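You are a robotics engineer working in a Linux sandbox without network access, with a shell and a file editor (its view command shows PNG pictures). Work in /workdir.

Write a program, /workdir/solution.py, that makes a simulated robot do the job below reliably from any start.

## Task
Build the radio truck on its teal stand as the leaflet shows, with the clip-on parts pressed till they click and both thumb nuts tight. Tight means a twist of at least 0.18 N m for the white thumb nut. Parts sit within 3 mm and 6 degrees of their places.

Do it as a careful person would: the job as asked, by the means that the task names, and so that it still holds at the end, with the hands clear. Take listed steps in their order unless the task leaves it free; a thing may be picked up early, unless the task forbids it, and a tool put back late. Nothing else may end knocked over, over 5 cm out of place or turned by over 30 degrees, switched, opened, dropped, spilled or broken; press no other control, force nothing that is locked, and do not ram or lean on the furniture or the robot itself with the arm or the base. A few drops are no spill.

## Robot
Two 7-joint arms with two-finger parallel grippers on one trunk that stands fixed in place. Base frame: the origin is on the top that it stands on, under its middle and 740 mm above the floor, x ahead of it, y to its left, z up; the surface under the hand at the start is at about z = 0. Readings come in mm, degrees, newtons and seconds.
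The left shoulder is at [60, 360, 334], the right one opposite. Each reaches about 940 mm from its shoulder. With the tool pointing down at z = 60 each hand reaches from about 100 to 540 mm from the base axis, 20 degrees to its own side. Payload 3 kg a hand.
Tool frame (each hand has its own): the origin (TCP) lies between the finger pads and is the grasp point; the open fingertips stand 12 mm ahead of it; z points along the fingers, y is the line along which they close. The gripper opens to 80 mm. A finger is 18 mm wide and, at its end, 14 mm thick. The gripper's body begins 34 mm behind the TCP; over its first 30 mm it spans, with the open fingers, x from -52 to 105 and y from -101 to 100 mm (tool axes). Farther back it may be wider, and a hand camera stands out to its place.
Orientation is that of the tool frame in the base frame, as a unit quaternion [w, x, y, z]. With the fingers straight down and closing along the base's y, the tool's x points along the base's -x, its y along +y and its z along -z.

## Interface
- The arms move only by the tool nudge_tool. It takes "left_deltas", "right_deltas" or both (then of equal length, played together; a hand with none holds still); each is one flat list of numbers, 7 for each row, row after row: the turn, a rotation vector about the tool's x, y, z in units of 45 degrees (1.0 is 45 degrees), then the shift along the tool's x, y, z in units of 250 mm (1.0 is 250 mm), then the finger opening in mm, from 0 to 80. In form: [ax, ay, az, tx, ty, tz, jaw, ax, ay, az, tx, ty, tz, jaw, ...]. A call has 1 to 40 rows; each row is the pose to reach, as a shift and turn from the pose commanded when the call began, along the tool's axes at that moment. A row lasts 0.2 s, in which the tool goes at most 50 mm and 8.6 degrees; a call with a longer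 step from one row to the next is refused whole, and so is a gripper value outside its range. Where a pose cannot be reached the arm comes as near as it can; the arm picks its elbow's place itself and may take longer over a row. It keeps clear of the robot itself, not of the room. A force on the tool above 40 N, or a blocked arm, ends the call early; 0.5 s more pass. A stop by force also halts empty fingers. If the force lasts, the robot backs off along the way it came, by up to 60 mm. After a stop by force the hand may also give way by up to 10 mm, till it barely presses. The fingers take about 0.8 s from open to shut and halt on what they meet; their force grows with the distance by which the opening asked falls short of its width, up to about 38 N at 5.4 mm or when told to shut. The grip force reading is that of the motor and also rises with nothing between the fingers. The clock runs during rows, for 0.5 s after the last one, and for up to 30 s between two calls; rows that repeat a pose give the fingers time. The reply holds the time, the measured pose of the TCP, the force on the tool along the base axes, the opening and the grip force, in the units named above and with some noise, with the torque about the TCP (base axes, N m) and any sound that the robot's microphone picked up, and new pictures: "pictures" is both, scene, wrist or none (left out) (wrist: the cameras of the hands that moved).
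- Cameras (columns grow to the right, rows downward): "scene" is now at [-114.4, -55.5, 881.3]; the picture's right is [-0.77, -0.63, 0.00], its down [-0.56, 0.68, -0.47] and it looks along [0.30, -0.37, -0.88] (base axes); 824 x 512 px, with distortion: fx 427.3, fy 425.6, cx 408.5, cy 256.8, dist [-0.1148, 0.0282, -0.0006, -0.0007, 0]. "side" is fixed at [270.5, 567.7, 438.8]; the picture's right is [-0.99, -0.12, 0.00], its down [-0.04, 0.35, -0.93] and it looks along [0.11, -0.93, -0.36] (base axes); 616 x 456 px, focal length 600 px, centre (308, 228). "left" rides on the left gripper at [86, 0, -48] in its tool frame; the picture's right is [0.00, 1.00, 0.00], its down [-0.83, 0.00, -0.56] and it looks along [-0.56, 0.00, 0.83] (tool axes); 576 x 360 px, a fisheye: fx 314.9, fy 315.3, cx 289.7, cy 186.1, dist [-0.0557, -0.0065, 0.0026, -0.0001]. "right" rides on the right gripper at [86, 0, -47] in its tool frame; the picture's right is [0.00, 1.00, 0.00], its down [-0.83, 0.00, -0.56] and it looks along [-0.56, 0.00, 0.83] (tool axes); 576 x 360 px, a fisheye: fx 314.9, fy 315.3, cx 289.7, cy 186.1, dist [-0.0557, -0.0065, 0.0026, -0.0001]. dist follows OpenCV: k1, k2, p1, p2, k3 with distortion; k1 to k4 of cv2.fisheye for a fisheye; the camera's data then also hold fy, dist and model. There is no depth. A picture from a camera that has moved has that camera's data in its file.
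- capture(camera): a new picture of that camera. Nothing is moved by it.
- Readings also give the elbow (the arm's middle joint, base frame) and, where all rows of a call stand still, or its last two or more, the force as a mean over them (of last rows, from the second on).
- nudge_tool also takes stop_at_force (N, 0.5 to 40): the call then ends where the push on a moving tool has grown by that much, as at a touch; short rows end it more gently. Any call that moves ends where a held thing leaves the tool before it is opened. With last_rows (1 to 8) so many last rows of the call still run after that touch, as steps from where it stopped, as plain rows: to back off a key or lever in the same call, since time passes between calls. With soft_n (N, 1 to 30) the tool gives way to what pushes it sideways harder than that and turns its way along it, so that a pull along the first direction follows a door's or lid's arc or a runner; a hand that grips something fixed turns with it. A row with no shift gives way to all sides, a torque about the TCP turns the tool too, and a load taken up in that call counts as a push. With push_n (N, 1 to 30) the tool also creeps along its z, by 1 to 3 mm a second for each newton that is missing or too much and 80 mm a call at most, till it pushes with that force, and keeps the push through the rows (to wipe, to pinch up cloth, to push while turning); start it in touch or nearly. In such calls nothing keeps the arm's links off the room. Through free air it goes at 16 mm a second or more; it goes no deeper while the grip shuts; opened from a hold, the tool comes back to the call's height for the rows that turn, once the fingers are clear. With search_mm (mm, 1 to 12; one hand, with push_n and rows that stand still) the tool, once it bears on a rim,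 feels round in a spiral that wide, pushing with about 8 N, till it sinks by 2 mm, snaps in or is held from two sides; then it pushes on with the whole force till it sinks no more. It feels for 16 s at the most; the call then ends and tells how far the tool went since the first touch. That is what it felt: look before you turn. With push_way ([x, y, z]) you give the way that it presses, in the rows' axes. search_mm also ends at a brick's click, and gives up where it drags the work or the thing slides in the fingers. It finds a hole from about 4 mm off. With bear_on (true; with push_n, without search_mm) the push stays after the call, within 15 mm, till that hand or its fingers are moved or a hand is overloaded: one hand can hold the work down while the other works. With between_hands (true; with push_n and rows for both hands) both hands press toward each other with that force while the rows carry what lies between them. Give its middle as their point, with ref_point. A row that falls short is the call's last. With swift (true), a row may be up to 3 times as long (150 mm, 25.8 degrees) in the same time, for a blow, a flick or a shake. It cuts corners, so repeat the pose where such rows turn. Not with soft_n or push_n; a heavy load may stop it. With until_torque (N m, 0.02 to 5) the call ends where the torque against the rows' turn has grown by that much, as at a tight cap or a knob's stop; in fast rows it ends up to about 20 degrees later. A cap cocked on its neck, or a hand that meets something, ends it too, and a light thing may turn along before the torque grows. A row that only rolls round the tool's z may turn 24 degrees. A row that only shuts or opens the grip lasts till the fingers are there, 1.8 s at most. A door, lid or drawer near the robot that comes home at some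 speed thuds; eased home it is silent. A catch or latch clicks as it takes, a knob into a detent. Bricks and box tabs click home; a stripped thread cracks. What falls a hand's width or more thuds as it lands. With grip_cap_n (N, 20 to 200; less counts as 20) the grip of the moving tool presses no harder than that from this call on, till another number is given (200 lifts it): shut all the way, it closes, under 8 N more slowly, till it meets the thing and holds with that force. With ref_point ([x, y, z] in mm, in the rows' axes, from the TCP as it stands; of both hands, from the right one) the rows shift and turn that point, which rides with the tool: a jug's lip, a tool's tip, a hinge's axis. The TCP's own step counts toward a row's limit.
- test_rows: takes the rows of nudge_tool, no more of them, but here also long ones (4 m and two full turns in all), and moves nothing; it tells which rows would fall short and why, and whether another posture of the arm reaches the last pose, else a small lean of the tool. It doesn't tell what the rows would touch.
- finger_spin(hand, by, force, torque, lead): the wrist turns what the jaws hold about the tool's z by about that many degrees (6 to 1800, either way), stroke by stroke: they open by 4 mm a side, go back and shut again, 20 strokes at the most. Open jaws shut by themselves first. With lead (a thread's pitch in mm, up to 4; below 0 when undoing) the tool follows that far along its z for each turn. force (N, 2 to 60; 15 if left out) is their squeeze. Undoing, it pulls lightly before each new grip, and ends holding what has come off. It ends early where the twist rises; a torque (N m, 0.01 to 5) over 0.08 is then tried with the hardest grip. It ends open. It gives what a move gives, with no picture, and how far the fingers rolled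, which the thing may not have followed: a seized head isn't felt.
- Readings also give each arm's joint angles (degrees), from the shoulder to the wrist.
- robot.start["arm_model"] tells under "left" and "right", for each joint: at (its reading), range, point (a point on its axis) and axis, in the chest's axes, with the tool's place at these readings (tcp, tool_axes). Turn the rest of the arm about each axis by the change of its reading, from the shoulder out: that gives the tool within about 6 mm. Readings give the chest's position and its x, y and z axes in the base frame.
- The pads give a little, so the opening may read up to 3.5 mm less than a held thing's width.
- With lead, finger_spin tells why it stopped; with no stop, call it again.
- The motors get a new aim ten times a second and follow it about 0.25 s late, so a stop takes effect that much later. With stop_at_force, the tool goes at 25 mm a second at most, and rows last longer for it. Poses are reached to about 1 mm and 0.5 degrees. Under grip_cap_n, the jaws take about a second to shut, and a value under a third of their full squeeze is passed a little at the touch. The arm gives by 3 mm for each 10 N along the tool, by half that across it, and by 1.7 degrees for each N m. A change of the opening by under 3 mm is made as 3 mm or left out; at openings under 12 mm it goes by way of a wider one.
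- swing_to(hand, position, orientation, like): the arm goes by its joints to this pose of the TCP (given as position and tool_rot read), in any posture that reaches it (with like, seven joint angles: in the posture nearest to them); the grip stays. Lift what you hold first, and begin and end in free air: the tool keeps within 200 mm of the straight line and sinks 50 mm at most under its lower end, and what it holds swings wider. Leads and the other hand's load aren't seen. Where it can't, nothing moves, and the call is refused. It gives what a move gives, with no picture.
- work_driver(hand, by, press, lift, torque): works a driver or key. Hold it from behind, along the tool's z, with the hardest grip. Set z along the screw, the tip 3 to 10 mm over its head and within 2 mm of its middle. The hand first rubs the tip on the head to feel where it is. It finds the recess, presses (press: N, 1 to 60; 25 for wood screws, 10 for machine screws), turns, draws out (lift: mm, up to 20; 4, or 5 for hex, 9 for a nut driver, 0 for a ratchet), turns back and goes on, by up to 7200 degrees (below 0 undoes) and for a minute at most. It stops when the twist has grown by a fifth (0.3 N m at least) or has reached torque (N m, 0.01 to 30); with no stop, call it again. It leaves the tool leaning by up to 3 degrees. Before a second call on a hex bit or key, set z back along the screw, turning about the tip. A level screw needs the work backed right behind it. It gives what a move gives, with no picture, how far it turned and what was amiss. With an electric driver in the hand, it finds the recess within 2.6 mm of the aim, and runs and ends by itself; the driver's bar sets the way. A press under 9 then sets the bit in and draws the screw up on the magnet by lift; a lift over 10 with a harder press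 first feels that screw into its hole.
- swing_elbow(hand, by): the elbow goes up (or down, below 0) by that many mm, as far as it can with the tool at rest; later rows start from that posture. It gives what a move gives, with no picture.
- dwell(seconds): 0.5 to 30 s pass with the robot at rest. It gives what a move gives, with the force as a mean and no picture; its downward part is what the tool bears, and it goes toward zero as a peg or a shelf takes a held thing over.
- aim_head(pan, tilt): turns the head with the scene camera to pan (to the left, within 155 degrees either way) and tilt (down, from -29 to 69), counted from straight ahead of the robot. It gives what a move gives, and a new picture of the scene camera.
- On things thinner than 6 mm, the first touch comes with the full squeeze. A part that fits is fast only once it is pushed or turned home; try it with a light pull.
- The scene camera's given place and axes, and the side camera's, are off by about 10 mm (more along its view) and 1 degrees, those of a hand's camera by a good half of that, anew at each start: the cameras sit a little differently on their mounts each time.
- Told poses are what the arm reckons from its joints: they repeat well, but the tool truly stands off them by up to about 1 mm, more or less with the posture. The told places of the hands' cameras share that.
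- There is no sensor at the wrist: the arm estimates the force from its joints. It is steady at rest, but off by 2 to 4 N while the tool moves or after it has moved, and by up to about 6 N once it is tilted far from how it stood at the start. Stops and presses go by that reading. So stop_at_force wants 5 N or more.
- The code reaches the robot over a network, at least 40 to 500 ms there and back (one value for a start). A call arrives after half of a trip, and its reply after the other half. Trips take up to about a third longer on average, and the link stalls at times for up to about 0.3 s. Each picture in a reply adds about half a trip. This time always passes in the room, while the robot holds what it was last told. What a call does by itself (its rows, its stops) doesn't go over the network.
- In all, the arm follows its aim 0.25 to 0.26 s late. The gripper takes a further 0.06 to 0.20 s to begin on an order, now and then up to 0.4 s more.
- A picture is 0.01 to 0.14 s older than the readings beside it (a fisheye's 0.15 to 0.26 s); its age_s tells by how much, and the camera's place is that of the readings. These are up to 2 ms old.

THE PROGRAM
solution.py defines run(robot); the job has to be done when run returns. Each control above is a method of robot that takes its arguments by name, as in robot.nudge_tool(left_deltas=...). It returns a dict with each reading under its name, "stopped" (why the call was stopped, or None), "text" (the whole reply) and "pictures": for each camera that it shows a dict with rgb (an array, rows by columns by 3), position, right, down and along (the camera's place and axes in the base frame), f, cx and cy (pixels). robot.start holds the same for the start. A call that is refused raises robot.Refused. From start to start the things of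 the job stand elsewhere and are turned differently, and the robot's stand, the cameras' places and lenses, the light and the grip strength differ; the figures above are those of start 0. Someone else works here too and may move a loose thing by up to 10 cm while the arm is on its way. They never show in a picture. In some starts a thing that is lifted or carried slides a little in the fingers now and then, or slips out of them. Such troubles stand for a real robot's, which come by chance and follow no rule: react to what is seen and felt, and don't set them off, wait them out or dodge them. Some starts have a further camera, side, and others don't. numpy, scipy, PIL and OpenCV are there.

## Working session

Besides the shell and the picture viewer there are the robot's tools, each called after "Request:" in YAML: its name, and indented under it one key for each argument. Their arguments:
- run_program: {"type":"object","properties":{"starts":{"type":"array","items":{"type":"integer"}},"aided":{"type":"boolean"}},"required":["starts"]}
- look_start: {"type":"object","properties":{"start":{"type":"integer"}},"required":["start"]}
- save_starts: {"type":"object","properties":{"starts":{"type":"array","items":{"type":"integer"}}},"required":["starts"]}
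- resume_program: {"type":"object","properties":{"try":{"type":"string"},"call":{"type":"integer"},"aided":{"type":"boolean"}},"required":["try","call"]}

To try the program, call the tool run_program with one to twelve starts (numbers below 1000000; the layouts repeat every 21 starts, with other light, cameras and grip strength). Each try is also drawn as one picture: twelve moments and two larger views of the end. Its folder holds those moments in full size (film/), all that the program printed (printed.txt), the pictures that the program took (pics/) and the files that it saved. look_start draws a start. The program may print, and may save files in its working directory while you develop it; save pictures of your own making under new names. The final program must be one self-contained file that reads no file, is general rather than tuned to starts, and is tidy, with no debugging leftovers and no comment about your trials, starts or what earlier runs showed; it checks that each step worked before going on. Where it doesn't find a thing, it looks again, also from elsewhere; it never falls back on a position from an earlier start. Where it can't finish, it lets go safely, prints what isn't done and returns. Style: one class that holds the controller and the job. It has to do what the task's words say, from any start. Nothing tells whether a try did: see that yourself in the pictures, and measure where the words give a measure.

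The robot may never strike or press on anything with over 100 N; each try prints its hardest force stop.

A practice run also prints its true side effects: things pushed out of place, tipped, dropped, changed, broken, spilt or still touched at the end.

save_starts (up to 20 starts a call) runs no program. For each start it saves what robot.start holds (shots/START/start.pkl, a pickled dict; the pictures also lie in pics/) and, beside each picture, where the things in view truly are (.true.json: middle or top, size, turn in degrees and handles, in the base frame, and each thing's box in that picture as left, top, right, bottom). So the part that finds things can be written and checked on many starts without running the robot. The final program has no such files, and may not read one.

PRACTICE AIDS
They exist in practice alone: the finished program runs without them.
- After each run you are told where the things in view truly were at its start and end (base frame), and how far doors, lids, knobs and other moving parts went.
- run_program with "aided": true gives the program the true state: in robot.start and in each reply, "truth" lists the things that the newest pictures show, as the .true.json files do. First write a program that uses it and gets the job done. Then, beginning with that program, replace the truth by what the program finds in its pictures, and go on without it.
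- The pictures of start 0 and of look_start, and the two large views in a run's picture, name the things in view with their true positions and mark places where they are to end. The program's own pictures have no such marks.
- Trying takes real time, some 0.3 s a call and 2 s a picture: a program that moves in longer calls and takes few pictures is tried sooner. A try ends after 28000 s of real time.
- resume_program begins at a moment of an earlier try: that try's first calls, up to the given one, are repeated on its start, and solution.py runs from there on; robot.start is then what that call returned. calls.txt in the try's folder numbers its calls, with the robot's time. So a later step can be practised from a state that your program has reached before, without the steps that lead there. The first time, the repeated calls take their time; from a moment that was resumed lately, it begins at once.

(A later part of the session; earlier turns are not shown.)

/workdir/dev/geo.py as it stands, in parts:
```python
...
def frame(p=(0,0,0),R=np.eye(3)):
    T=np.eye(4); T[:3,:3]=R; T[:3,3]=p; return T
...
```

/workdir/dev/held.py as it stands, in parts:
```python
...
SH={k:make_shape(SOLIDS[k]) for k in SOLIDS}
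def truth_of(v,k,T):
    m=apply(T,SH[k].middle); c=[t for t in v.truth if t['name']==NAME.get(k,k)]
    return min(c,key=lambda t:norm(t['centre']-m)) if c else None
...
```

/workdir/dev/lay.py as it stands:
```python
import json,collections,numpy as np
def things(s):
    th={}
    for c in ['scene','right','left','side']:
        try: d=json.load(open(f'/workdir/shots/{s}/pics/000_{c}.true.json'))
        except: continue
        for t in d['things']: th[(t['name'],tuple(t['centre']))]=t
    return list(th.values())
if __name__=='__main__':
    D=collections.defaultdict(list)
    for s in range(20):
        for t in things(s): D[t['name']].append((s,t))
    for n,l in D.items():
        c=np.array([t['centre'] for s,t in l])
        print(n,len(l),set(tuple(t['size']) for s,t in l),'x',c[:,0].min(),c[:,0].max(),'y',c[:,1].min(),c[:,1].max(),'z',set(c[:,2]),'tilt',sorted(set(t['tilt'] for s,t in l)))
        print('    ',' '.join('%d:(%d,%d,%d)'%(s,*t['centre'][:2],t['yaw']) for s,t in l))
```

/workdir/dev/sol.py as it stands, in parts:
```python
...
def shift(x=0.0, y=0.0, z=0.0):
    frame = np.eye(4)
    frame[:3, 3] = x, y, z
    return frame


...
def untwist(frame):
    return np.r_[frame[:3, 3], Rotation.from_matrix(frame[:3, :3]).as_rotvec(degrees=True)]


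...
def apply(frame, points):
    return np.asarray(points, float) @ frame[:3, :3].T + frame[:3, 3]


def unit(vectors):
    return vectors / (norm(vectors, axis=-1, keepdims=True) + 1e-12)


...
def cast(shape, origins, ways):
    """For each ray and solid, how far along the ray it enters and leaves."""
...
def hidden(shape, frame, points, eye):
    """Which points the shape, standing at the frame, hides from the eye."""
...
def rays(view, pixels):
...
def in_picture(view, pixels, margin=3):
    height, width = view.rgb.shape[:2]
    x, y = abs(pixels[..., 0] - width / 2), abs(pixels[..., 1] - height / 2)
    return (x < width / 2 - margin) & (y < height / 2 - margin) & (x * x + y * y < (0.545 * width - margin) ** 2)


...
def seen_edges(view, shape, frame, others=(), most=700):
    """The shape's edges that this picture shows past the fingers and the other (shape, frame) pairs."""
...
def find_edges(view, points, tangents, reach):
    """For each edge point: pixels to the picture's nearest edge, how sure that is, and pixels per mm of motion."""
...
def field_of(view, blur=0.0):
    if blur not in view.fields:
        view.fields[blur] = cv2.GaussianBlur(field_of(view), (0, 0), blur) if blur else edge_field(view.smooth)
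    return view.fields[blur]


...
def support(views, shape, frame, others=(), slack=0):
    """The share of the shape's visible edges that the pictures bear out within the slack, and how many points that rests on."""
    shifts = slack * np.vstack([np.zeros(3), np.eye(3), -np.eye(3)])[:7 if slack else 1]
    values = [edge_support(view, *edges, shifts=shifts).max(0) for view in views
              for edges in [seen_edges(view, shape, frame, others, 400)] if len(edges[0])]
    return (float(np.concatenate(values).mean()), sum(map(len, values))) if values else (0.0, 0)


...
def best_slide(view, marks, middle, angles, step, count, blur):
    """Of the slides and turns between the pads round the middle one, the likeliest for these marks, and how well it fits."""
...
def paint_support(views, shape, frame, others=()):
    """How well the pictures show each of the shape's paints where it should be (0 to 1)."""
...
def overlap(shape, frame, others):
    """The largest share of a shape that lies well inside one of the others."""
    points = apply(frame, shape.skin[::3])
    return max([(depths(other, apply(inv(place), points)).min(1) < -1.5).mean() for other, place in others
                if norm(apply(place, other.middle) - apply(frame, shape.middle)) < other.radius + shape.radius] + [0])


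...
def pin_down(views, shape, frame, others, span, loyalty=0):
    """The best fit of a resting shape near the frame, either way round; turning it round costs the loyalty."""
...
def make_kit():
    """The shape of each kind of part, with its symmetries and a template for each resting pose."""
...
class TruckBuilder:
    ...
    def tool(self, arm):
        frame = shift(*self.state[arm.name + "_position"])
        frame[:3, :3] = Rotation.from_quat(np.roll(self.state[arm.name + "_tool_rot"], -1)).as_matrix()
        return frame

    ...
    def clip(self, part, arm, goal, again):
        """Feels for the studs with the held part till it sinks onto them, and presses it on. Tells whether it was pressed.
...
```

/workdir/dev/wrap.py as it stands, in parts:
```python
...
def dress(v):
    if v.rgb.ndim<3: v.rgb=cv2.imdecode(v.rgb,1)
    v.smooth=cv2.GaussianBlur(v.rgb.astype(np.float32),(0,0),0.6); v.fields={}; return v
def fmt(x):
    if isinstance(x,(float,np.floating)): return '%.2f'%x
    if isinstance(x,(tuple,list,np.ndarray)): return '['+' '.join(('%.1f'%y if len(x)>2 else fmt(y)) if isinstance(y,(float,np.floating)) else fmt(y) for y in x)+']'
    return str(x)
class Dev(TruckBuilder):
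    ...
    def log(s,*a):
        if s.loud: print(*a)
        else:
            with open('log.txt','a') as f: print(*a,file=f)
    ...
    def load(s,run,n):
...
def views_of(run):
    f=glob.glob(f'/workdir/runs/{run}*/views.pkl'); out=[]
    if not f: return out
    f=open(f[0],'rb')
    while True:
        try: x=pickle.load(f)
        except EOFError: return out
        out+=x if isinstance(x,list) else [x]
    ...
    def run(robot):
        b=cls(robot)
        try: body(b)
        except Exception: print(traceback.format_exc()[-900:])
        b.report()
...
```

View /workdir/m1.png

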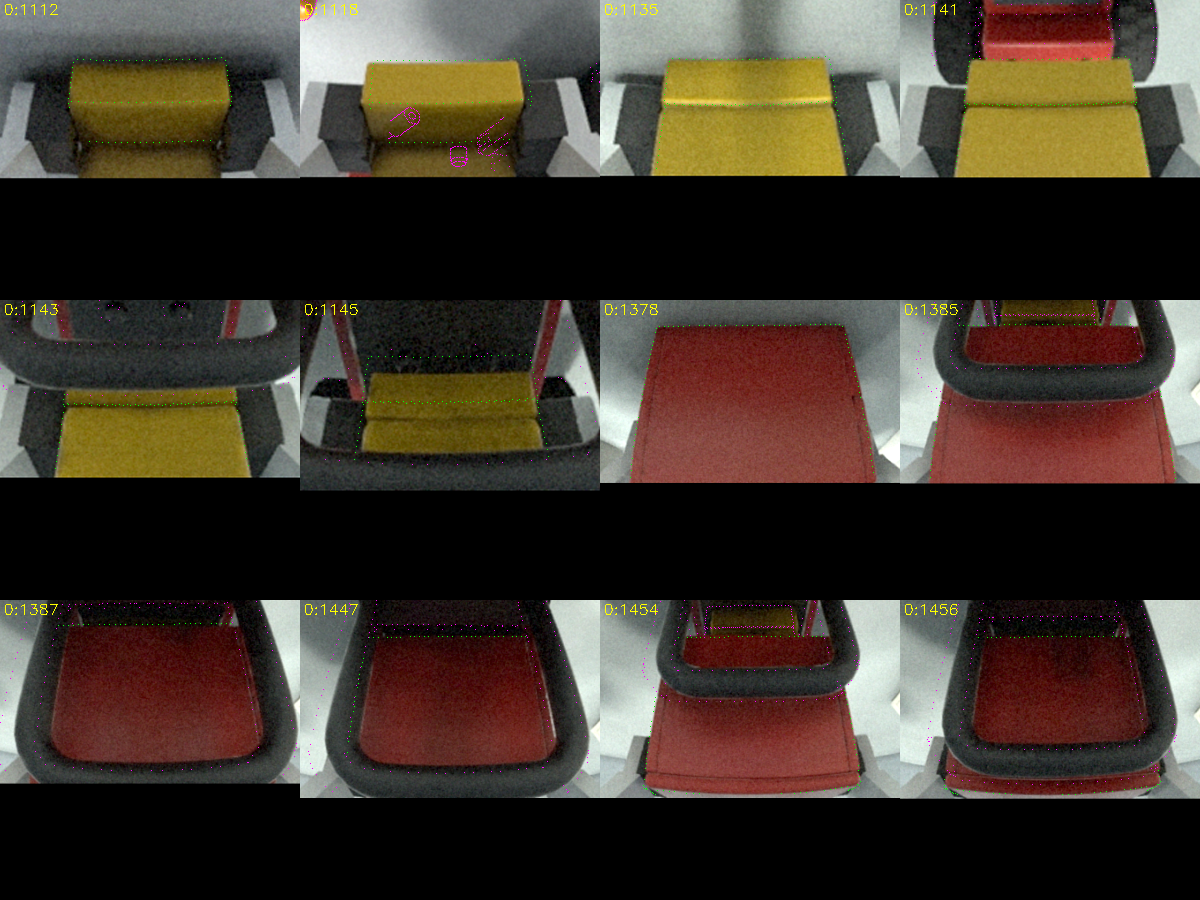

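```bash
cd /workdir/dev; export OMP_NUM_THREADS=1 OPENBLAS_NUM_THREADS=1; grep " shut " ../runs/056_start0/log.txt | awk '$1>150 && $1<420' | cut -c1-100; cat held.py | cut -c1-260; S=300 C=4 python3 multi.py 056_start0:258,263,277,282:beacon:90 056_start0:392,397,412,417:bumper:150 | cut -c1-200 | head
```

```text
163 shut 52.90 53.60 38.00 [-0.3 -0.1 0.4 -0.2 -0.1 -0.1]
192 shut 31.30 31.60 37.90 [0.3 -0.3 -0.1 0.1 -0.0 0.1]
218 shut 31.60 31.60 38.10 [-0.3 0.2 0.3 0.1 -0.2 0.0]
237 shut 45.10 45.20 38.30 [-0.2 -0.5 -0.1 -0.1 -0.3 -0.1]
257 shut 13.80 14.60 37.80 [-0.3 -0.4 -0.2 -0.1 -0.0 0.4]
276 shut 13.80 14.60 37.70 [0.0 -0.4 0.4 -0.2 -0.1 -0.2]
295 shut 13.80 14.60 38.00 [-0.2 -0.1 0.2 0.0 -0.1 0.0]
315 shut 14.00 14.60 37.90 [-0.2 0.5 0.2 -0.1 -0.0 -0.1]
352 shut 24.60 25.80 37.80 [0.1 -0.7 -0.2 0.1 0.2 -0.2]
374 shut 25.10 25.80 37.70 [-0.4 -0.2 -0.3 0.2 -0.2 0.2]
392 shut 24.00 24.30 38.00 [0.3 -0.1 -0.6 -0.2 -0.0 -0.1]
410 shut 24.00 24.30 38.10 [0.1 0.0 -0.6 -0.0 -0.3 -0.1]
import sys
from wrap import *
NAME={'chassis':'truck chassis','motor':'truck motor','battery':'truck battery','receiver':'radio receiver','bumper':'truck bumper','body':'truck body','nut':'white thumb nut','seat':'truck seat','aerial':'truck aerial','exhaust':'exhaust stack','cab':'truck c
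SH={k:make_shape(SOLIDS[k]) for k in SOLIDS}
def truth_of(v,k,T):
    m=apply(T,SH[k].middle); c=[t for t in v.truth if t['name']==NAME.get(k,k)]
    return min(c,key=lambda t:norm(t['centre']-m)) if c else None
if __name__=='__main__':
  for r in sys.argv[1:]:
    prev=None; cnt=0
    for v in views_of(r):
        h=[(k,T) for k,T,s in v.things if s=='held']
        if not h: prev=v; continue
        k,T=h[0]; t=truth_of(v,k,T)
        if prev is None or t is None: continue
        T0=min([U for kk,U,s in prev.things if kk==k],key=lambda U:norm(U[:3,3]-prev.tool[:3,3])); t0=truth_of(prev,k,T0); cnt+=1
        if t0:
            d=inv(T)[:3,:3]@(t['centre']-apply(T,SH[k].middle))-inv(T0)[:3,:3]@(t0['centre']-apply(T0,SH[k].middle)); tilt=np.degrees(np.arccos(np.clip(T[2,2],-1,1)))
            dt=abs(t['tilt']-tilt) if k not in('geared axle','plain axle','nut','spare wheel') else 0
            if norm(d)>1.9 or dt>3: print(r[4:],v.n,k,'d(base)',(T[:3,:3]@d).round(1),'tilt',t['tilt'],'vs %.0f'%tilt,'grip',untwist(inv(T)@v.tool@inv(DOWN)).round().astype(int).tolist())
        prev=None
    print(r,cnt,'carries')
```

View /workdir/m1.png

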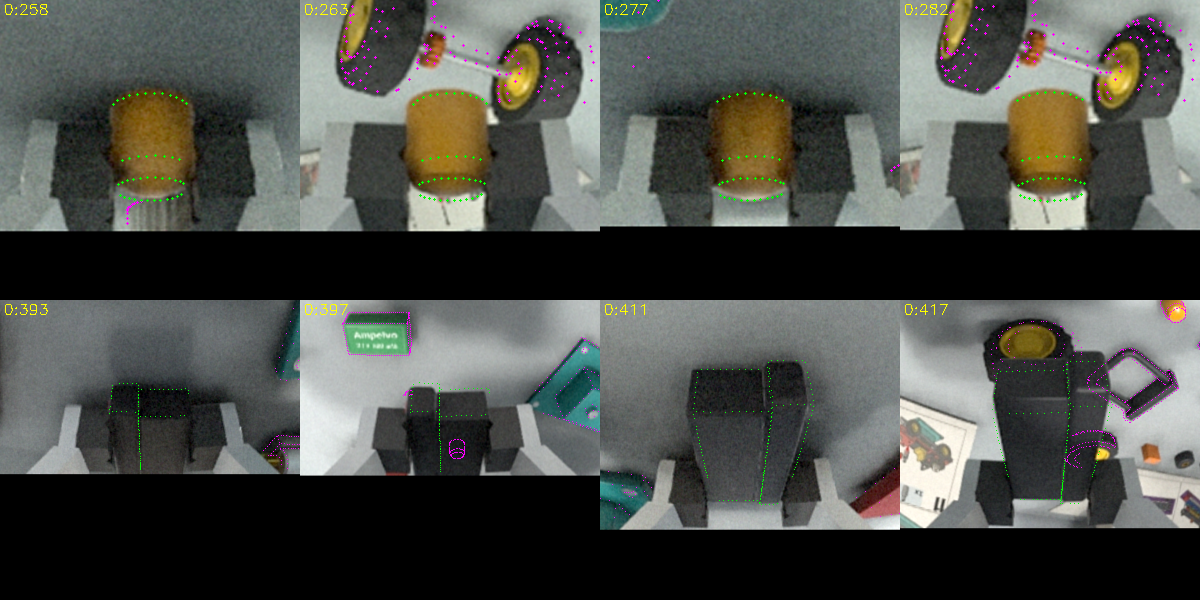

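```bash
cd /workdir/dev; export OMP_NUM_THREADS=1 OPENBLAS_NUM_THREADS=1; cat > slides.py <<'EOF'
"collects (imprint view, later views, true slide) from runs -> /tmp/slides.pkl"
from held import *
out=[]
for r in sys.argv[1:]:
    first=None
    for v in views_of(r):
        h=[(k,T) for k,T,s in v.things if s=='held']
        if not h: first=None; continue
        k,T=h[0]
        if first is None: first=v; grip=inv(T)@v.tool; t0=truth_of(v,k,T); T0=T; case=Record(run=r,kind=k,first=v,grip=grip,later=[]); out.append(case); continue
        T=v.tool@inv(grip); t=truth_of(v,k,T); d=dt=None
        if t and t0 and 'tilt' in t:
            d=inv(T)[:3,:3]@(t['centre']-apply(T,SH[k].middle))-inv(T0)[:3,:3]@(t0['centre']-apply(T0,SH[k].middle)); tl=lambda U:np.degrees(np.arccos(np.clip(U[2,2],-1,1)))
            dt=(t['tilt']-tl(T)) if k not in('geared axle','plain axle','nut','spare wheel') else 0
            d=grip[:3,:3].T@d
        case.later.append(Record(view=v,d=d,dt=dt))
pickle.dump(out,open('/tmp/slides.pkl','wb'))
print(len(out),sum(len(c.later) for c in out))
for c in out:
    last=np.zeros(4)
    for l in c.later:
        if l.d is not None and (norm(l.d-last[:3])>1.9 or abs(l.dt-last[3])>3): print(c.run[4:],c.first.n,l.view.n,c.kind,'tool',l.d.round(1),'base',(l.view.tool[:3,:3]@l.d).round(1),'tilt %.0f'%l.dt); last=np.r_[l.d,l.dt]
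EOF
python3 slides.py 056_start0 056_start1 056_start2 056_start8 | cut -c1-200 | head -60
```

```text
141 335
start0 238 243 battery tool [-1.1 -2.2  2. ] base [ 1.5 -1.6 -2.2] tilt -0
start0 353 360 nut tool [ 1.  -0.5  3.1] base [-0.4  0.4 -3.2] tilt 0
start0 411 417 bumper tool [-0.   0.6  2.2] base [-0.   0.7 -2.2] tilt 4
start0 505 510 battery tool [-1.7 -1.3  0.1] base [-1.3 -1.6 -0.1] tilt -0
start0 529 545 receiver tool [ 1.9  0.8 -0.2] base [-0.8 -1.9  0.2] tilt -0
start0 565 570 geared axle tool [ 1.6 -1.6 -0. ] base [-1.6 -1.6  0. ] tilt 0
start0 970 979 nut tool [ 0.9 -1.6  0.3] base [-1.6 -0.9 -0.3] tilt 0
start0 1135 1143 seat tool [-1.6  1.1 -0.2] base [ 1.1 -1.6  0.2] tilt -0
start0 1212 1217 seat tool [0.9 0.4 0.1] base [-1.  -0.1 -0.2] tilt 8
start0 1289 1293 exhaust tool [-1.1  1.7  0.2] base [ 0.9 -1.8 -0.3] tilt 0
start1 277 283 chassis tool [-0.4 -1.   2.6] base [ 1.   0.7 -2.5] tilt 2
start1 277 286 chassis tool [-0.6 -0.7  2.8] base [ 0.7  1.1 -2.7] tilt -2
start1 525 555 bumper tool [ 0.8  0.1 -1.2] base [-0.1 -0.4  1.4] tilt 9
start1 710 714 spare wheel tool [ 1.2 -0.7  3. ] base [ 0.3  0.9 -3.1] tilt 0
start1 785 794 nut tool [0.5 0.1 2.6] base [ 0.4 -0.3 -2.6] tilt 0
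start2 242 249 motor tool [-0.2 -0.6  2.2] base [-0.6  0.1 -2.2] tilt 2
start2 337 343 geared axle tool [-1.6 -1.1 -0.4] base [ 1.7 -1.1  0.3] tilt 0
start2 616 621 bumper tool [-1.   0.2  0.5] base [ 0.2 -1.  -0.5] tilt 180
start2 637 642 bumper tool [-0.2  0.8  0.4] base [ 0.8 -0.3 -0.4] tilt 180
start2 1198 1202 bumper tool [ 0.  -0.3 10.4] base [ -0.3  -0.3 -10.4] tilt -11
start2 1317 1322 bumper tool [ 0.1  0.8 -0.1] base [0.8 0.  0.2] tilt 124
start2 1339 1344 bumper tool [-0.5 -0.3  1.7] base [ 0.3  0.  -1.8] tilt 175
start2 1339 1364 bumper tool [ 0.5 -0.4  1.1] base [ 0.4 -0.8 -0.8] tilt 171
start8 96 101 bull bar tool [-0.8  0.4  2.7] base [-0.9 -0.4 -2.6] tilt 2
start8 252 256 motor tool [-1.1  1.5  0.6] base [ 1.5 -1.1 -0.6] tilt -0
start8 452 462 bull bar tool [ 1.6  0.7 -1. ] base [-0.7 -1.8 -0.5] tilt -0
```

```bash
cd /workdir/dev; export OMP_NUM_THREADS=1 OPENBLAS_NUM_THREADS=1; cat > t_slide.py <<'EOF'
from held import *
import sol
C=pickle.load(open('/tmp/slides.pkl','rb'))
def imprint2(view, shape, frame, others):
    field, eye = field_of(view), view.frame[:3, 3]
    points, tangents = seen_edges(view, shape, frame, (), 500)
    offsets, weights, gain = find_edges(view, points, tangents, 5)
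    points = points + gain * (offsets * (weights > 0.4) / (gain ** 2).sum(1))[:, None]
    pixels = np.argwhere(norm(field, axis=2) > 0.7)[::2, ::-1]
    pixels = pixels[in_picture(view, pixels, 4)]
    enter, leave = cast(shape, apply(inv(frame), eye), rays(view, pixels) @ frame[:3, :3])
    depth = np.where(enter < leave + MARG, enter, np.inf).min(1)
    pixels, depth = pixels[np.isfinite(depth)], depth[np.isfinite(depth), None]
    angles = np.arctan2(*field[pixels[:, 1], pixels[:, 0]].T[::-1]) / 2
    spots, further = (eye + depth * rays(view, pixels + step * np.c_[-np.sin(angles), np.cos(angles)]) for step in (0, 1))
    keep = np.flatnonzero(~np.any([hidden(*blocker, spots, eye) for blocker in view.blockers+others], 0))
    keep = keep[::len(keep) // 200 + 1]
    k2=np.flatnonzero(~np.any([hidden(*blocker, points, eye) for blocker in view.blockers+others], 0))
    if not MODEL: k2=k2[:0]
    return apply(inv(view.tool), np.vstack([spots[keep],points[k2]])), np.vstack([unit(further - spots)[keep],tangents[k2]]) @ view.tool[:3, :3]
def track2(view, marks, others):
    points=apply(view.tool,marks[0]); eye=view.frame[:3,3]
    near=[(s,f) for s,f in others if norm(apply(f,s.middle)-points.mean(0))<s.radius+80]
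    covered=np.any([hidden(*o,points+step,eye+step) for o in near for step in [(0,0,0),(0,0,-6),(0,0,6)]]+[np.zeros(len(points),bool)],0)
    if covered.mean()>0.1: return np.eye(4),-1,-1
    marks=marks[0][~covered],marks[1][~covered]
    still = best_slide(view, marks, np.eye(4), np.arange(-1, 1.1, 0.5), 0.25, 2, 0)[1]
    rough = best_slide(view, marks, np.eye(4), np.arange(-24, 25, 3), 1, 11, 1.5)[0]
    slide, score = best_slide(view, marks, rough, np.arange(-3, 3.1, 0.75), 0.3, 4, 0)
    return slide,score,still
MODEL,MARG=int(sys.argv[1]),float(sys.argv[2]); n=0
oth=lambda v:[(SH[k],T) for k,T,s in v.things if s=='fitted']
for c in C:
    if c.run=='056_start2' and c.first.n>700: continue
    v=dress(c.first); m=imprint2(v,SH[c.kind],v.tool@inv(c.grip),oth(v)); v.smooth=v.fields=None
    for l in c.later:
        w=dress(l.view); s,a,b=track2(w,m,oth(w)); w.smooth=w.fields=None; n+=1
        real=l.d is not None and norm(l.d)>2 and (w.tool[:3,:3]@l.d)[2]<-1.9
        flag=a>b+0.04 and (norm(s[:3,3])>1.2 or abs(untwist(s)[4])>3)
        if flag or real: print(c.run[9:],c.first.n,w.n,c.kind[:7],len(m[0]),'REAL' if real else '?' if l.d is None else '',l.d[[0,2]].round(1) if real else '',fmt(untwist(s)[[0,2,4]]),'%.2f %.2f'%(a,b))
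        if real: break
print(n)
EOF
(python3 t_slide.py 1 -1 > /tmp/a.txt 2>&1 &  python3 t_slide.py 1 4 > /tmp/b.txt 2>&1; wait); paste /tmp/a.txt /tmp/b.txt | expand -t 75 | cut -c1-160 | head -50
```

```text
0 164 170 cab 332 ?  [-3.7 4.1 -1.5] 0.40 0.24                             0 117 126 plain a 422   [-0.7 2.4 0.0] 0.17 0.13
0 238 243 battery 276 REAL [-1.1  2. ] [-4.6 3.3 0.0] 0.35 0.29            0 164 170 cab 367 ?  [-3.7 2.7 1.5] 0.40 0.22
0 258 263 beacon 85 ?  [0.1 0.3 17.2] 0.39 0.33                            0 238 243 battery 277 REAL [-1.1  2. ] [-4.6 3.3 0.0] 0.34 0.29
0 353 360 nut 282 REAL [1.  3.1] [1.0 2.7 0.8] 0.55 0.14                   0 258 263 beacon 89 ?  [0.1 0.3 17.2] 0.40 0.35
0 411 417 bumper 364 REAL [-0.   2.2] [2.3 0.0 -3.0] 0.18 0.14             0 277 282 beacon 121 ?  [0.1 0.6 11.2] 0.45 0.37
0 565 570 geared  400   [-3.3 1.7 -8.2] 0.14 0.07                          0 353 360 nut 198 REAL [1.  3.1] [1.0 2.7 0.8] 0.54 0.13
0 565 571 geared  400   [-3.3 1.7 -8.2] 0.14 0.07                          0 411 417 bumper 331 REAL [-0.   2.2] [2.0 0.3 -3.0] 0.26 0.17
0 565 573 geared  400   [-3.9 2.3 -3.8] 0.15 0.08                          0 565 570 geared  401   [-2.4 0.7 -9.0] 0.13 0.06
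0 565 575 geared  400   [-3.3 1.6 -6.0] 0.14 0.05                          0 565 571 geared  401   [-3.3 1.6 -8.2] 0.13 0.07
0 599 604 plain a 455   [1.0 1.7 -0.8] 0.19 0.11                           0 565 573 geared  401   [-3.9 2.3 -3.8] 0.14 0.08
0 599 605 plain a 455   [1.0 1.7 -0.8] 0.19 0.11                           0 565 575 geared  401   [-3.3 1.6 -6.0] 0.13 0.07
0 599 607 plain a 455   [1.3 0.0 0.0] 0.26 0.18                            0 599 604 plain a 439   [1.0 1.7 -0.8] 0.20 0.10
0 599 609 plain a 455   [1.3 0.4 0.8] 0.22 0.15                            0 599 605 plain a 439   [1.0 1.7 -0.8] 0.20 0.10
0 684 689 bull ba 445   [0.1 0.6 -3.0] 0.65 0.58                           0 599 607 plain a 439   [1.3 0.1 0.0] 0.27 0.17
0 684 690 bull ba 445   [0.1 0.6 -3.0] 0.65 0.58                           0 599 609 plain a 439   [1.3 0.7 0.8] 0.21 0.13
0 684 694 bull ba 445   [0.2 0.4 -3.0] 0.43 0.39                           0 684 689 bull ba 438   [-0.8 1.1 -3.0] 0.63 0.55
0 684 709 bull ba 445   [0.2 0.4 -3.0] 0.43 0.39                           0 684 690 bull ba 438   [-0.8 1.1 -3.0] 0.63 0.55
0 684 711 bull ba 445   [0.1 0.6 -3.0] 0.42 0.37                           0 684 692 bull ba 438   [0.1 0.6 -3.0] 0.43 0.38
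0 773 778 bull ba 462   [0.3 0.7 -3.0] 0.63 0.56                           0 684 694 bull ba 438   [0.2 0.4 -3.0] 0.45 0.39
0 773 779 bull ba 462   [0.3 0.7 -3.0] 0.63 0.56                           0 684 709 bull ba 438   [0.2 0.4 -3.0] 0.46 0.40
0 773 781 bull ba 462   [0.3 0.7 -3.0] 0.54 0.46                           0 684 711 bull ba 438   [0.0 0.7 -3.0] 0.45 0.38
0 773 783 bull ba 462   [0.4 0.3 -3.0] 0.55 0.47                           0 684 730 bull ba 438   [0.2 0.4 -3.0] 0.45 0.40
0 856 861 body 377   [-1.3 -0.7 0.0] 0.60 0.46                             0 684 732 bull ba 438   [-0.1 0.4 -3.0] 0.44 0.39
0 856 862 body 377   [-1.3 -0.7 0.0] 0.60 0.45                             0 773 778 bull ba 462   [-0.3 1.0 -3.0] 0.62 0.55
0 856 869 body 377   [-1.3 -0.1 0.8] 0.51 0.44                             0 773 779 bull ba 462   [0.3 0.7 -3.0] 0.63 0.55
0 1112 1118 seat 127   [-4.4 2.7 0.0] 0.44 0.26                            0 773 781 bull ba 462   [0.0 1.0 -3.0] 0.54 0.46
0 1212 1217 seat 35   [0.0 0.3 -15.0] 0.35 0.26                            0 773 783 bull ba 462   [0.2 0.4 -3.0] 0.56 0.48
0 1447 1451 cab 184 ?  [-0.3 1.1 18.8] 0.45 0.24                           0 856 861 body 390   [-1.3 -0.7 0.0] 0.63 0.47
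0 1447 1452 cab 184 ?  [-0.3 0.8 18.0] 0.46 0.24                           0 856 862 body 390   [-1.3 -0.7 0.0] 0.62 0.46
1 277 283 chassis 353 REAL [-0.4  2.6] [-0.6 0.9 2.3] 0.31 0.23            0 856 864 body 390   [-1.3 -0.3 0.0] 0.56 0.49
1 339 343 battery 276   [-5.6 2.3 0.0] 0.29 0.18                           0 856 866 body 390   [-1.3 -0.4 0.0] 0.50 0.45
1 710 714 spare w 428 REAL [1.2 3. ] [0.0 3.0 0.0] 0.44 0.18               0 856 869 body 390   [-1.3 -0.4 0.0] 0.52 0.45
1 785 794 nut 276 REAL [0.5 2.6] [-0.3 2.3 0.0] 0.56 0.16                  0 1112 1118 seat 180   [-4.7 3.0 0.0] 0.35 0.18
2 242 249 motor 305 REAL [-0.2  2.2] [0.0 0.0 0.0] -1.00 -1.00             0 1212 1217 seat 36   [0.3 1.2 -18.0] 0.34 0.28
8 96 101 bull ba 423 REAL [-0.8  2.7] [0.3 1.0 -0.8] 0.41 0.38             0 1447 1451 cab 186 ?  [-0.3 1.1 18.8] 0.44 0.23
8 365 370 plain a 453   [0.3 1.7 0.8] 0.32 0.28                            0 1447 1452 cab 186 ?  [0.0 0.8 18.8] 0.45 0.23
8 365 371 plain a 453   [0.3 1.7 0.8] 0.32 0.28                            1 277 283 chassis 355 REAL [-0.4  2.6] [-0.6 0.9 2.3] 0.32 0.21
8 365 373 plain a 453   [0.0 2.0 0.8] 0.32 0.28                            1 339 343 battery 288   [-5.2 1.9 0.0] 0.37 0.27
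288                                                                        1 710 714 spare w 439 REAL [1.2 3. ] [-0.6 3.3 0.0] 0.45 0.18
                                                                           1 785 794 nut 244 REAL [0.5 2.6] [0.0 2.3 0.0] 0.59 0.13
                                                                           2 242 249 motor 327 REAL [-0.2  2.2] [0.0 0.0 0.0] -1.00 -1.00
                                                                           2 337 345 geared  435   [-4.2 0.0 -5.2] 0.16 0.11
                                                                           2 337 350 geared  435   [-4.2 -0.3 -6.0] 0.20 0.15
                                                                           8 96 101 bull ba 423 REAL [-0.8  2.7] [0.3 1.0 -0.8] 0.41 0.39
                                                                           8 365 373 plain a 448   [0.0 2.0 0.8] 0.34 0.28
                                                                           288
```

```bash
cd /workdir/dev; export OMP_NUM_THREADS=1 OPENBLAS_NUM_THREADS=1; grep " place \|replan" ../runs/056_start8/log.txt | awk '$1>140 && $1<160' | cut -c1-100;  grep " place \|replan" ../runs/056_start0/log.txt | awk '$1>325 && $1<345' | cut -c1-100; S=300 C=4 python3 multi.py 056_start8:144,146,148,150:exhaust:70 056_start0:328,330,332,334:exhaust:70 056_start2:195,197,199:exhaust:70 | cut -c1-200 | head
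```

```text
144 place exhaust 0.68 [0.2 4.3 -0.0 0.4 0.0 -0.0] 6
144 replan [4.24 0.36]
146 place exhaust 0.69 [0.2 0.1 0.0 0.0 -0.0 -0.0] 7
148 place exhaust 0.85 [-0.2 -4.7 0.3 -0.3 0.0 -0.0] 8
148 replan [4.59 0.22]
152 place exhaust 0.69 [0.2 4.7 -0.3 0.2 -0.0 -0.0] 9
152 replan [4.61 0.21]
154 place exhaust 0.70 [0.1 0.0 -0.0 -0.0 -0.0 0.0] 10
156 place exhaust 0.82 [-0.5 -4.9 0.6 -0.4 0.0 -0.0] 11
156 replan [4.80 0.42]
328 place exhaust 0.70 [0.1 2.0 0.8 -0.1 -0.0 -0.0] 6
330 place exhaust 0.97 [-0.1 1.3 1.2 -1.2 0.0 -0.0] 7
330 replan [4.19 1.30]
334 place exhaust 0.73 [-0.1 5.6 -1.6 -0.2 0.0 -0.0] 8
334 replan [5.84 0.19]
336 place exhaust 0.72 [0.0 -0.1 2.0 -0.3 -0.0 0.0] 9
338 place exhaust 0.99 [-0.1 -5.8 -0.2 -0.6 0.0 -0.0] 10
338 replan [6.02 0.90]
342 place exhaust 0.72 [0.0 5.9 0.2 0.8 -0.0 0.0] 11
342 replan [5.68 0.76]
```

View /workdir/m1.png

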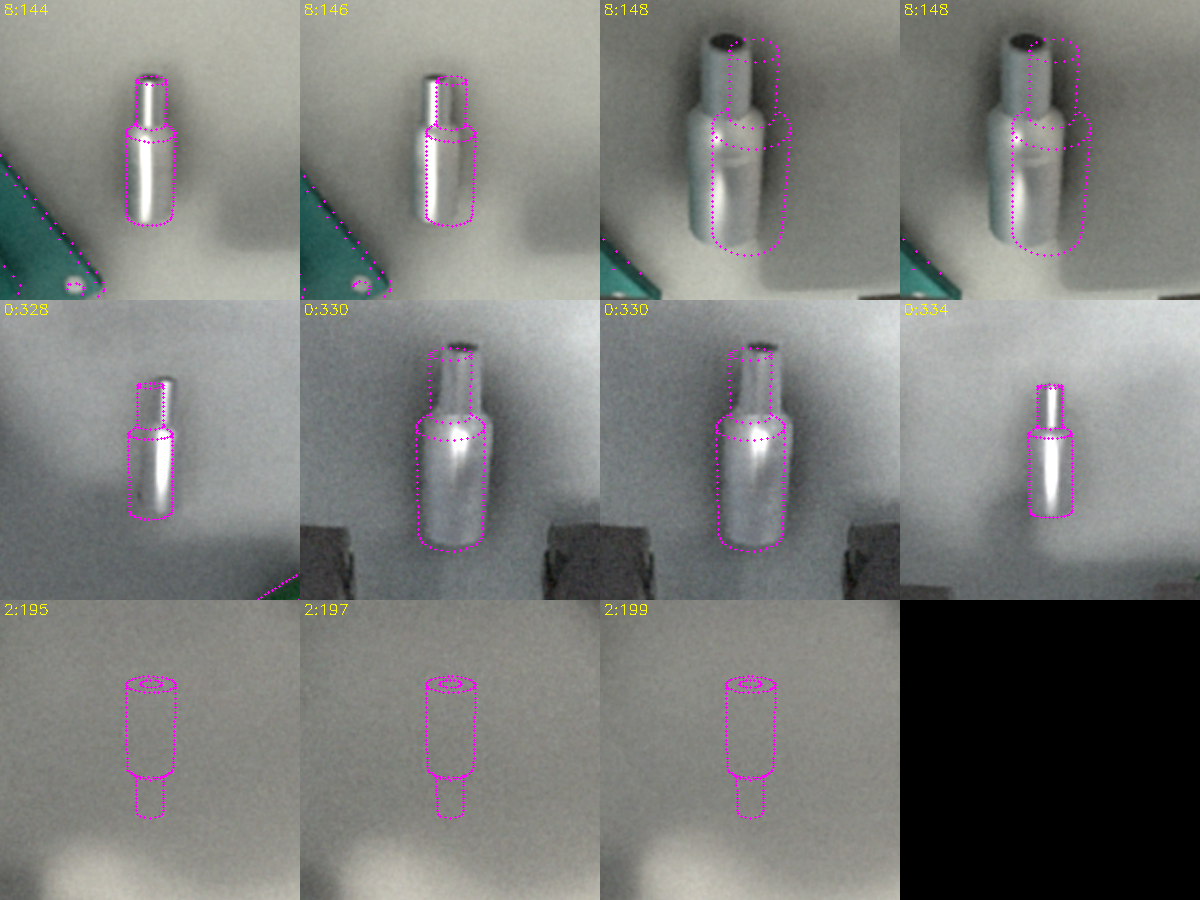

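```bash
cd /workdir/dev; export OMP_NUM_THREADS=1 OPENBLAS_NUM_THREADS=1; cat > t_pres.py <<'EOF'
from held import *
kit=make_kit(); rng=np.random.default_rng(0); out=[]
for r in sys.argv[1:]:
    ns={int(l.split()[0]):l.split(' [')[0].split(' ',2)[2].rsplit(' ',1)[0] for l in open(f'/workdir/runs/{r}/log.txt') if l.split()[1]=='place'}
    for v in views_of(r):
        if v.n not in ns or (r.endswith('2') and v.n>700): continue
        k=ns[v.n]; c=[T for kk,T,s in v.things if kk==k and s=='loose']
        if not c: continue
        T=min(c,key=lambda U:norm(U[:3,3]-v.tool[:3,3])); sh=kit[k]; t=truth_of(v,k,T); dress(v)
        oth=[(kit[kk],U) for kk,U,s in v.things if U is not T]
        ok=k in('cab','beacon') or (t is not None and norm(t['centre']-apply(T,sh.middle))<9)
        def ev(U):
            F=pin_down([v],sh,U,oth,6); e,n=support([v],sh,F,oth); return e,paint_support([v],sh,F,oth),n
        d=norm(apply(T,sh.middle)-v.frame[:3,3])
        out.append((r,v.n,k,int(ok),d,*ev(T)))
        for _ in range(8):
            U=shift(*(rng.uniform(1.2,2.2)*sh.radius+10)*unit(rng.normal(size=2)))@T
            if overlap(sh,U,oth)==0 and support([v],sh,U,oth)[1]>40: out.append((r,v.n,k,-1,d,*ev(U))); break
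        v.smooth=v.fields=None
pickle.dump(out,open('/tmp/pres_%s.pkl'%sys.argv[1],'wb'))
EOF
(python3 t_pres.py 056_start0 056_start2 &  python3 t_pres.py 056_start1 056_start8; wait) 2>&1 | tail -3 | cut -c1-200; python3 - <<'EOF'
import pickle,glob,numpy as np
o=[x for f in glob.glob('/tmp/pres_*.pkl') for x in pickle.load(open(f,'rb'))]
for k in sorted({x[2] for x in o}):
    s='%-12s'%k
    for c in (1,-1,0):
        a=np.array([x[5:7] for x in o if x[2]==k and x[3]==c and x[7]>=15]).reshape(-1,2)
        if len(a): s+=' | %2d n%2d e %.2f %.2f %.2f p %.2f %.2f %.2f'%(c,len(a),*np.percentile(a[:,0],[0,50,100]),*np.percentile(a[:,1],[0,50,100]))
    print(s)
EOF
```

```text
aerial       |  1 n 8 e 0.49 0.59 0.72 p 0.46 0.69 0.85 | -1 n 8 e 0.00 0.01 0.14 p 0.04 0.05 0.07
battery      |  1 n12 e 0.21 0.39 0.64 p 0.36 0.57 0.68 | -1 n12 e 0.00 0.06 0.13 p 0.07 0.07 0.13
beacon       |  1 n27 e 0.34 0.59 0.77 p 0.50 0.57 0.65 | -1 n27 e -0.00 0.03 0.30 p 0.03 0.04 0.06
body         |  1 n18 e 0.47 0.87 0.89 p 0.46 0.74 0.83 | -1 n18 e 0.00 0.04 0.33 p 0.07 0.15 0.41
bull bar     |  1 n26 e 0.29 0.39 0.67 p 0.75 0.91 0.96 | -1 n26 e 0.00 0.02 0.23 p 0.54 0.93 1.00
bumper       |  1 n57 e 0.08 0.35 0.69 p 0.38 0.69 0.93 | -1 n58 e -0.01 0.03 0.27 p 0.06 0.44 0.82 |  0 n 1 e 0.07 0.07 0.07 p 0.60 0.60 0.60
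cab          |  1 n10 e 0.05 0.67 0.77 p 0.18 0.73 0.81 | -1 n 9 e -0.04 0.04 0.16 p 0.06 0.07 0.36
chassis      |  1 n 8 e 0.28 0.36 0.43 p 0.62 0.75 0.88 | -1 n 7 e 0.01 0.02 0.08 p 0.16 0.68 0.97
exhaust      |  1 n23 e 0.21 0.37 0.67 p 0.76 0.93 0.96 | -1 n26 e 0.01 0.03 0.08 p 0.88 0.99 1.00 |  0 n 3 e 0.01 0.01 0.01 p 0.99 0.99 0.99
geared axle  |  1 n11 e 0.48 0.54 0.58 p 0.33 0.68 0.81 | -1 n11 e 0.00 0.03 0.15 p 0.20 0.38 0.54
motor        |  1 n10 e 0.41 0.47 0.59 p 0.50 0.64 0.71 | -1 n10 e 0.01 0.03 0.08 p 0.21 0.43 0.44
nut          |  1 n16 e 0.32 0.56 0.83 p 0.61 0.76 0.83 | -1 n16 e 0.01 0.03 0.09 p 0.16 0.34 0.54
plain axle   |  1 n13 e 0.49 0.58 0.70 p 0.54 0.64 0.88 | -1 n13 e -0.02 0.01 0.12 p 0.08 0.47 0.62
receiver     |  1 n17 e 0.52 0.75 0.81 p 0.29 0.48 0.83 | -1 n17 e 0.00 0.04 0.12 p 0.08 0.14 0.29
roll bar     |  1 n10 e 0.64 0.73 0.84 p 0.73 0.89 0.94 | -1 n10 e 0.00 0.03 0.32 p 0.17 0.47 0.95
seat         |  1 n14 e 0.31 0.55 0.69 p 0.39 0.77 0.87 | -1 n19 e 0.01 0.07 0.35 p 0.05 0.08 0.40 |  0 n 5 e 0.30 0.38 0.50 p 0.28 0.39 0.48
spare wheel  |  1 n 8 e 0.49 0.55 0.62 p 0.57 0.77 0.90 | -1 n 8 e 0.00 0.03 0.05 p 0.15 0.23 0.45
```

```bash
cd /workdir/dev; cat sv.py | cut -c1-250; ls ../runs | tr '\n' ' ' | cut -c1-1500; du -sh ../runs; df -h /workdir | tail -1
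```

```text
from sol import *
import pickle,glob,time
np.set_printoptions(suppress=True,precision=2,linewidth=200)
def dress(v):
    v.smooth=cv2.GaussianBlur(v.rgb.astype(np.float32),(0,0),0.6); v.fields={}; v.grey=grey_of(v.rgb); return v
def survey(n):
    d=pickle.load(open(sorted(glob.glob(f'/workdir/runs/*_start{n}/survey.pkl'))[-1],'rb')); d['views']=[dress(v) for v in d['views']]; return d
def sheet(ims,n,name):
    h=max(i.shape[0] for i in ims); w=max(i.shape[1] for i in ims); ims=[np.pad(i,((0,h-i.shape[0]),(0,w-i.shape[1]),(0,0))) for i in ims]
    ims+=[ims[0]*0]*(-len(ims)%n); cv2.imwrite(name,np.vstack([np.hstack(ims[i:i+n]) for i in range(0,len(ims),n)]))
from lay import things
NAMES={'truck chassis':'chassis','truck battery':'battery','truck body':'body','truck motor':'motor','radio receiver':'receiver','truck bumper':'bumper','white thumb nut':'nut','truck seat':'seat','truck aerial':'aerial','exhaust stack':'exhaust'}
def true_frames(n,SH):
    out=[]
    for t in things(n%21):
        k=NAMES.get(t['name'],t['name']); T=turn('z',t['yaw'])
        if t['tilt']>45: T=T@(turn('z',180)@turn('y',-90) if k=='bull bar' else turn('y',t['tilt']))
        T[:3,3]=np.array(t['centre'])-T[:3,:3]@SH[k].middle
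        if t['tilt'] in(0,90,97): T[2,3]-=apply(T,SH[k].corners)[:,2].min()
        out.append((k,T))
    return out
002_start1 003_start1 004_start1 005_start1 006_start1 007_start1 008_start1 009_start1 010_start1 011_start3 012_start3 013_start3 014_start3 015_start3 016_start3 017_start3 018_start0 018_start3 019_start13 019_start16 019_start2 019_start4 019_start5 019_start6 019_start7 020_start1 021_start1 022_start1 023_start1 024_start1 025_start1 026_start1 027_start1 028_start1 029_start1 030_start1 031_start1 032_start1 033_start1 034_start1 035_start1 036_start1 037_start1 038_start1 039_start1 040_start1 041_start1 042_start1 043_start1 044_start1 045_start1 046_start1 047_start1 048_start1 049_start1 050_start1 051_start1 052_start0 052_start1 052_start2 052_start8 053_start2 054_start2 055_start2 056_start0 056_start1 056_start2 056_start8 
3.7G	../runs
/dev/vda        252G  6.1G   76G   8% /
```

```bash
cd /workdir/dev; export OMP_NUM_THREADS=1 OPENBLAS_NUM_THREADS=1; S=300 C=4 python3 multi.py 056_start2:390,392,575,577,611,613,632,654:bumper:100:n 056_start2:159,161:bumper:100:n 056_start1:462,464:bumper:100:n | cut -c1-200 | head
```

```text
(no output)
```

View /workdir/m1.png

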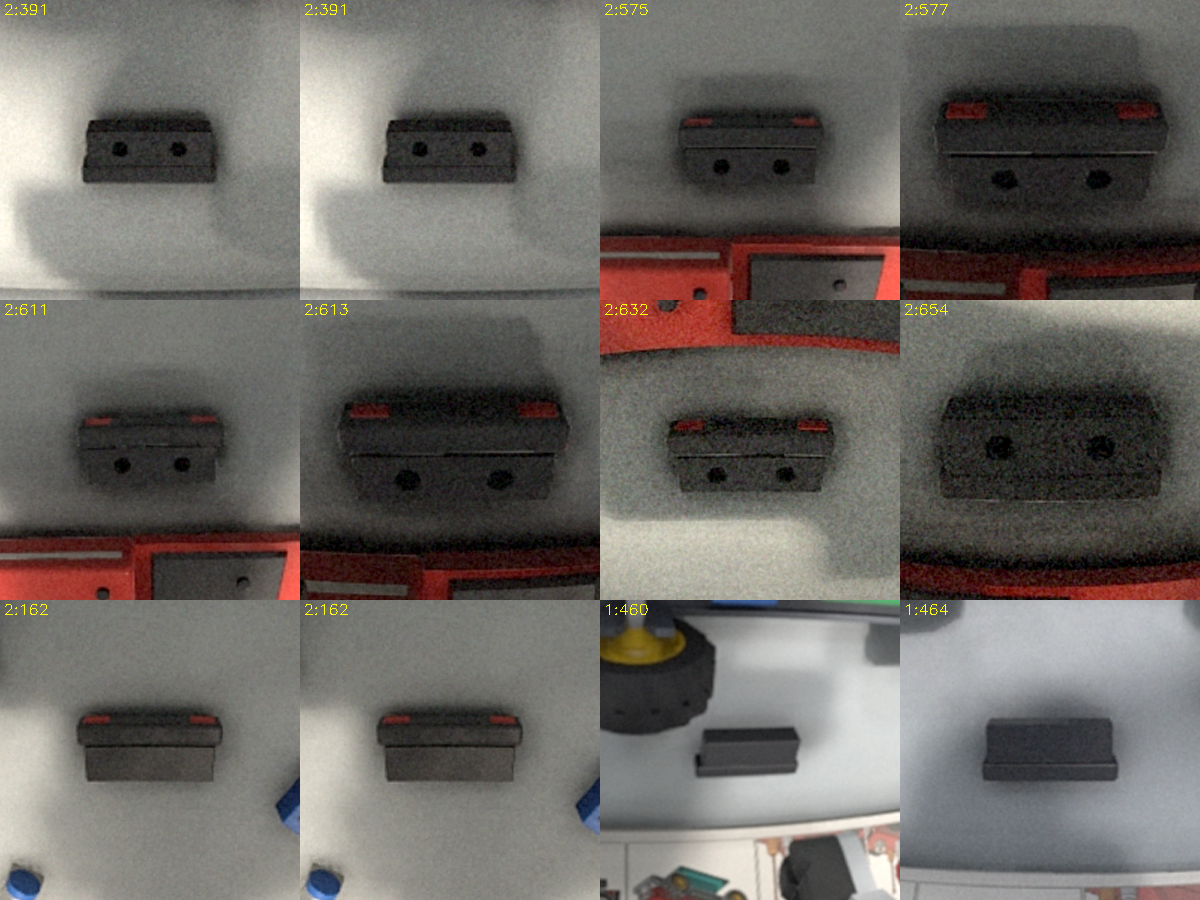

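```bash
cd /workdir/dev; export OMP_NUM_THREADS=1 OPENBLAS_NUM_THREADS=1; grep -h " place \(battery\|receiver\|beacon\)" ../runs/056_start1/log.txt ../runs/056_start8/log.txt | cut -d' ' -f1,3 | tr '\n' ' '; S=300 C=4 python3 multi.py 056_start1:335,356:battery:110:n 056_start8:286:battery:110:n 056_start0:235:battery:110:n 056_start1:383:receiver:90:n 056_start1:181,974,999:beacon:50:n 056_start0:1697,1800,1806,1810:beacon:25:n | cut -c1-200 | head
```

```text
161 receiver 163 receiver 180 beacon 182 beacon 334 battery 336 battery 353 battery 355 battery 380 receiver 382 receiver 970 beacon 972 beacon 995 beacon 997 beacon 128 receiver 130 receiver 280 battery 282 battery 307 receiver 309 receiver 
```

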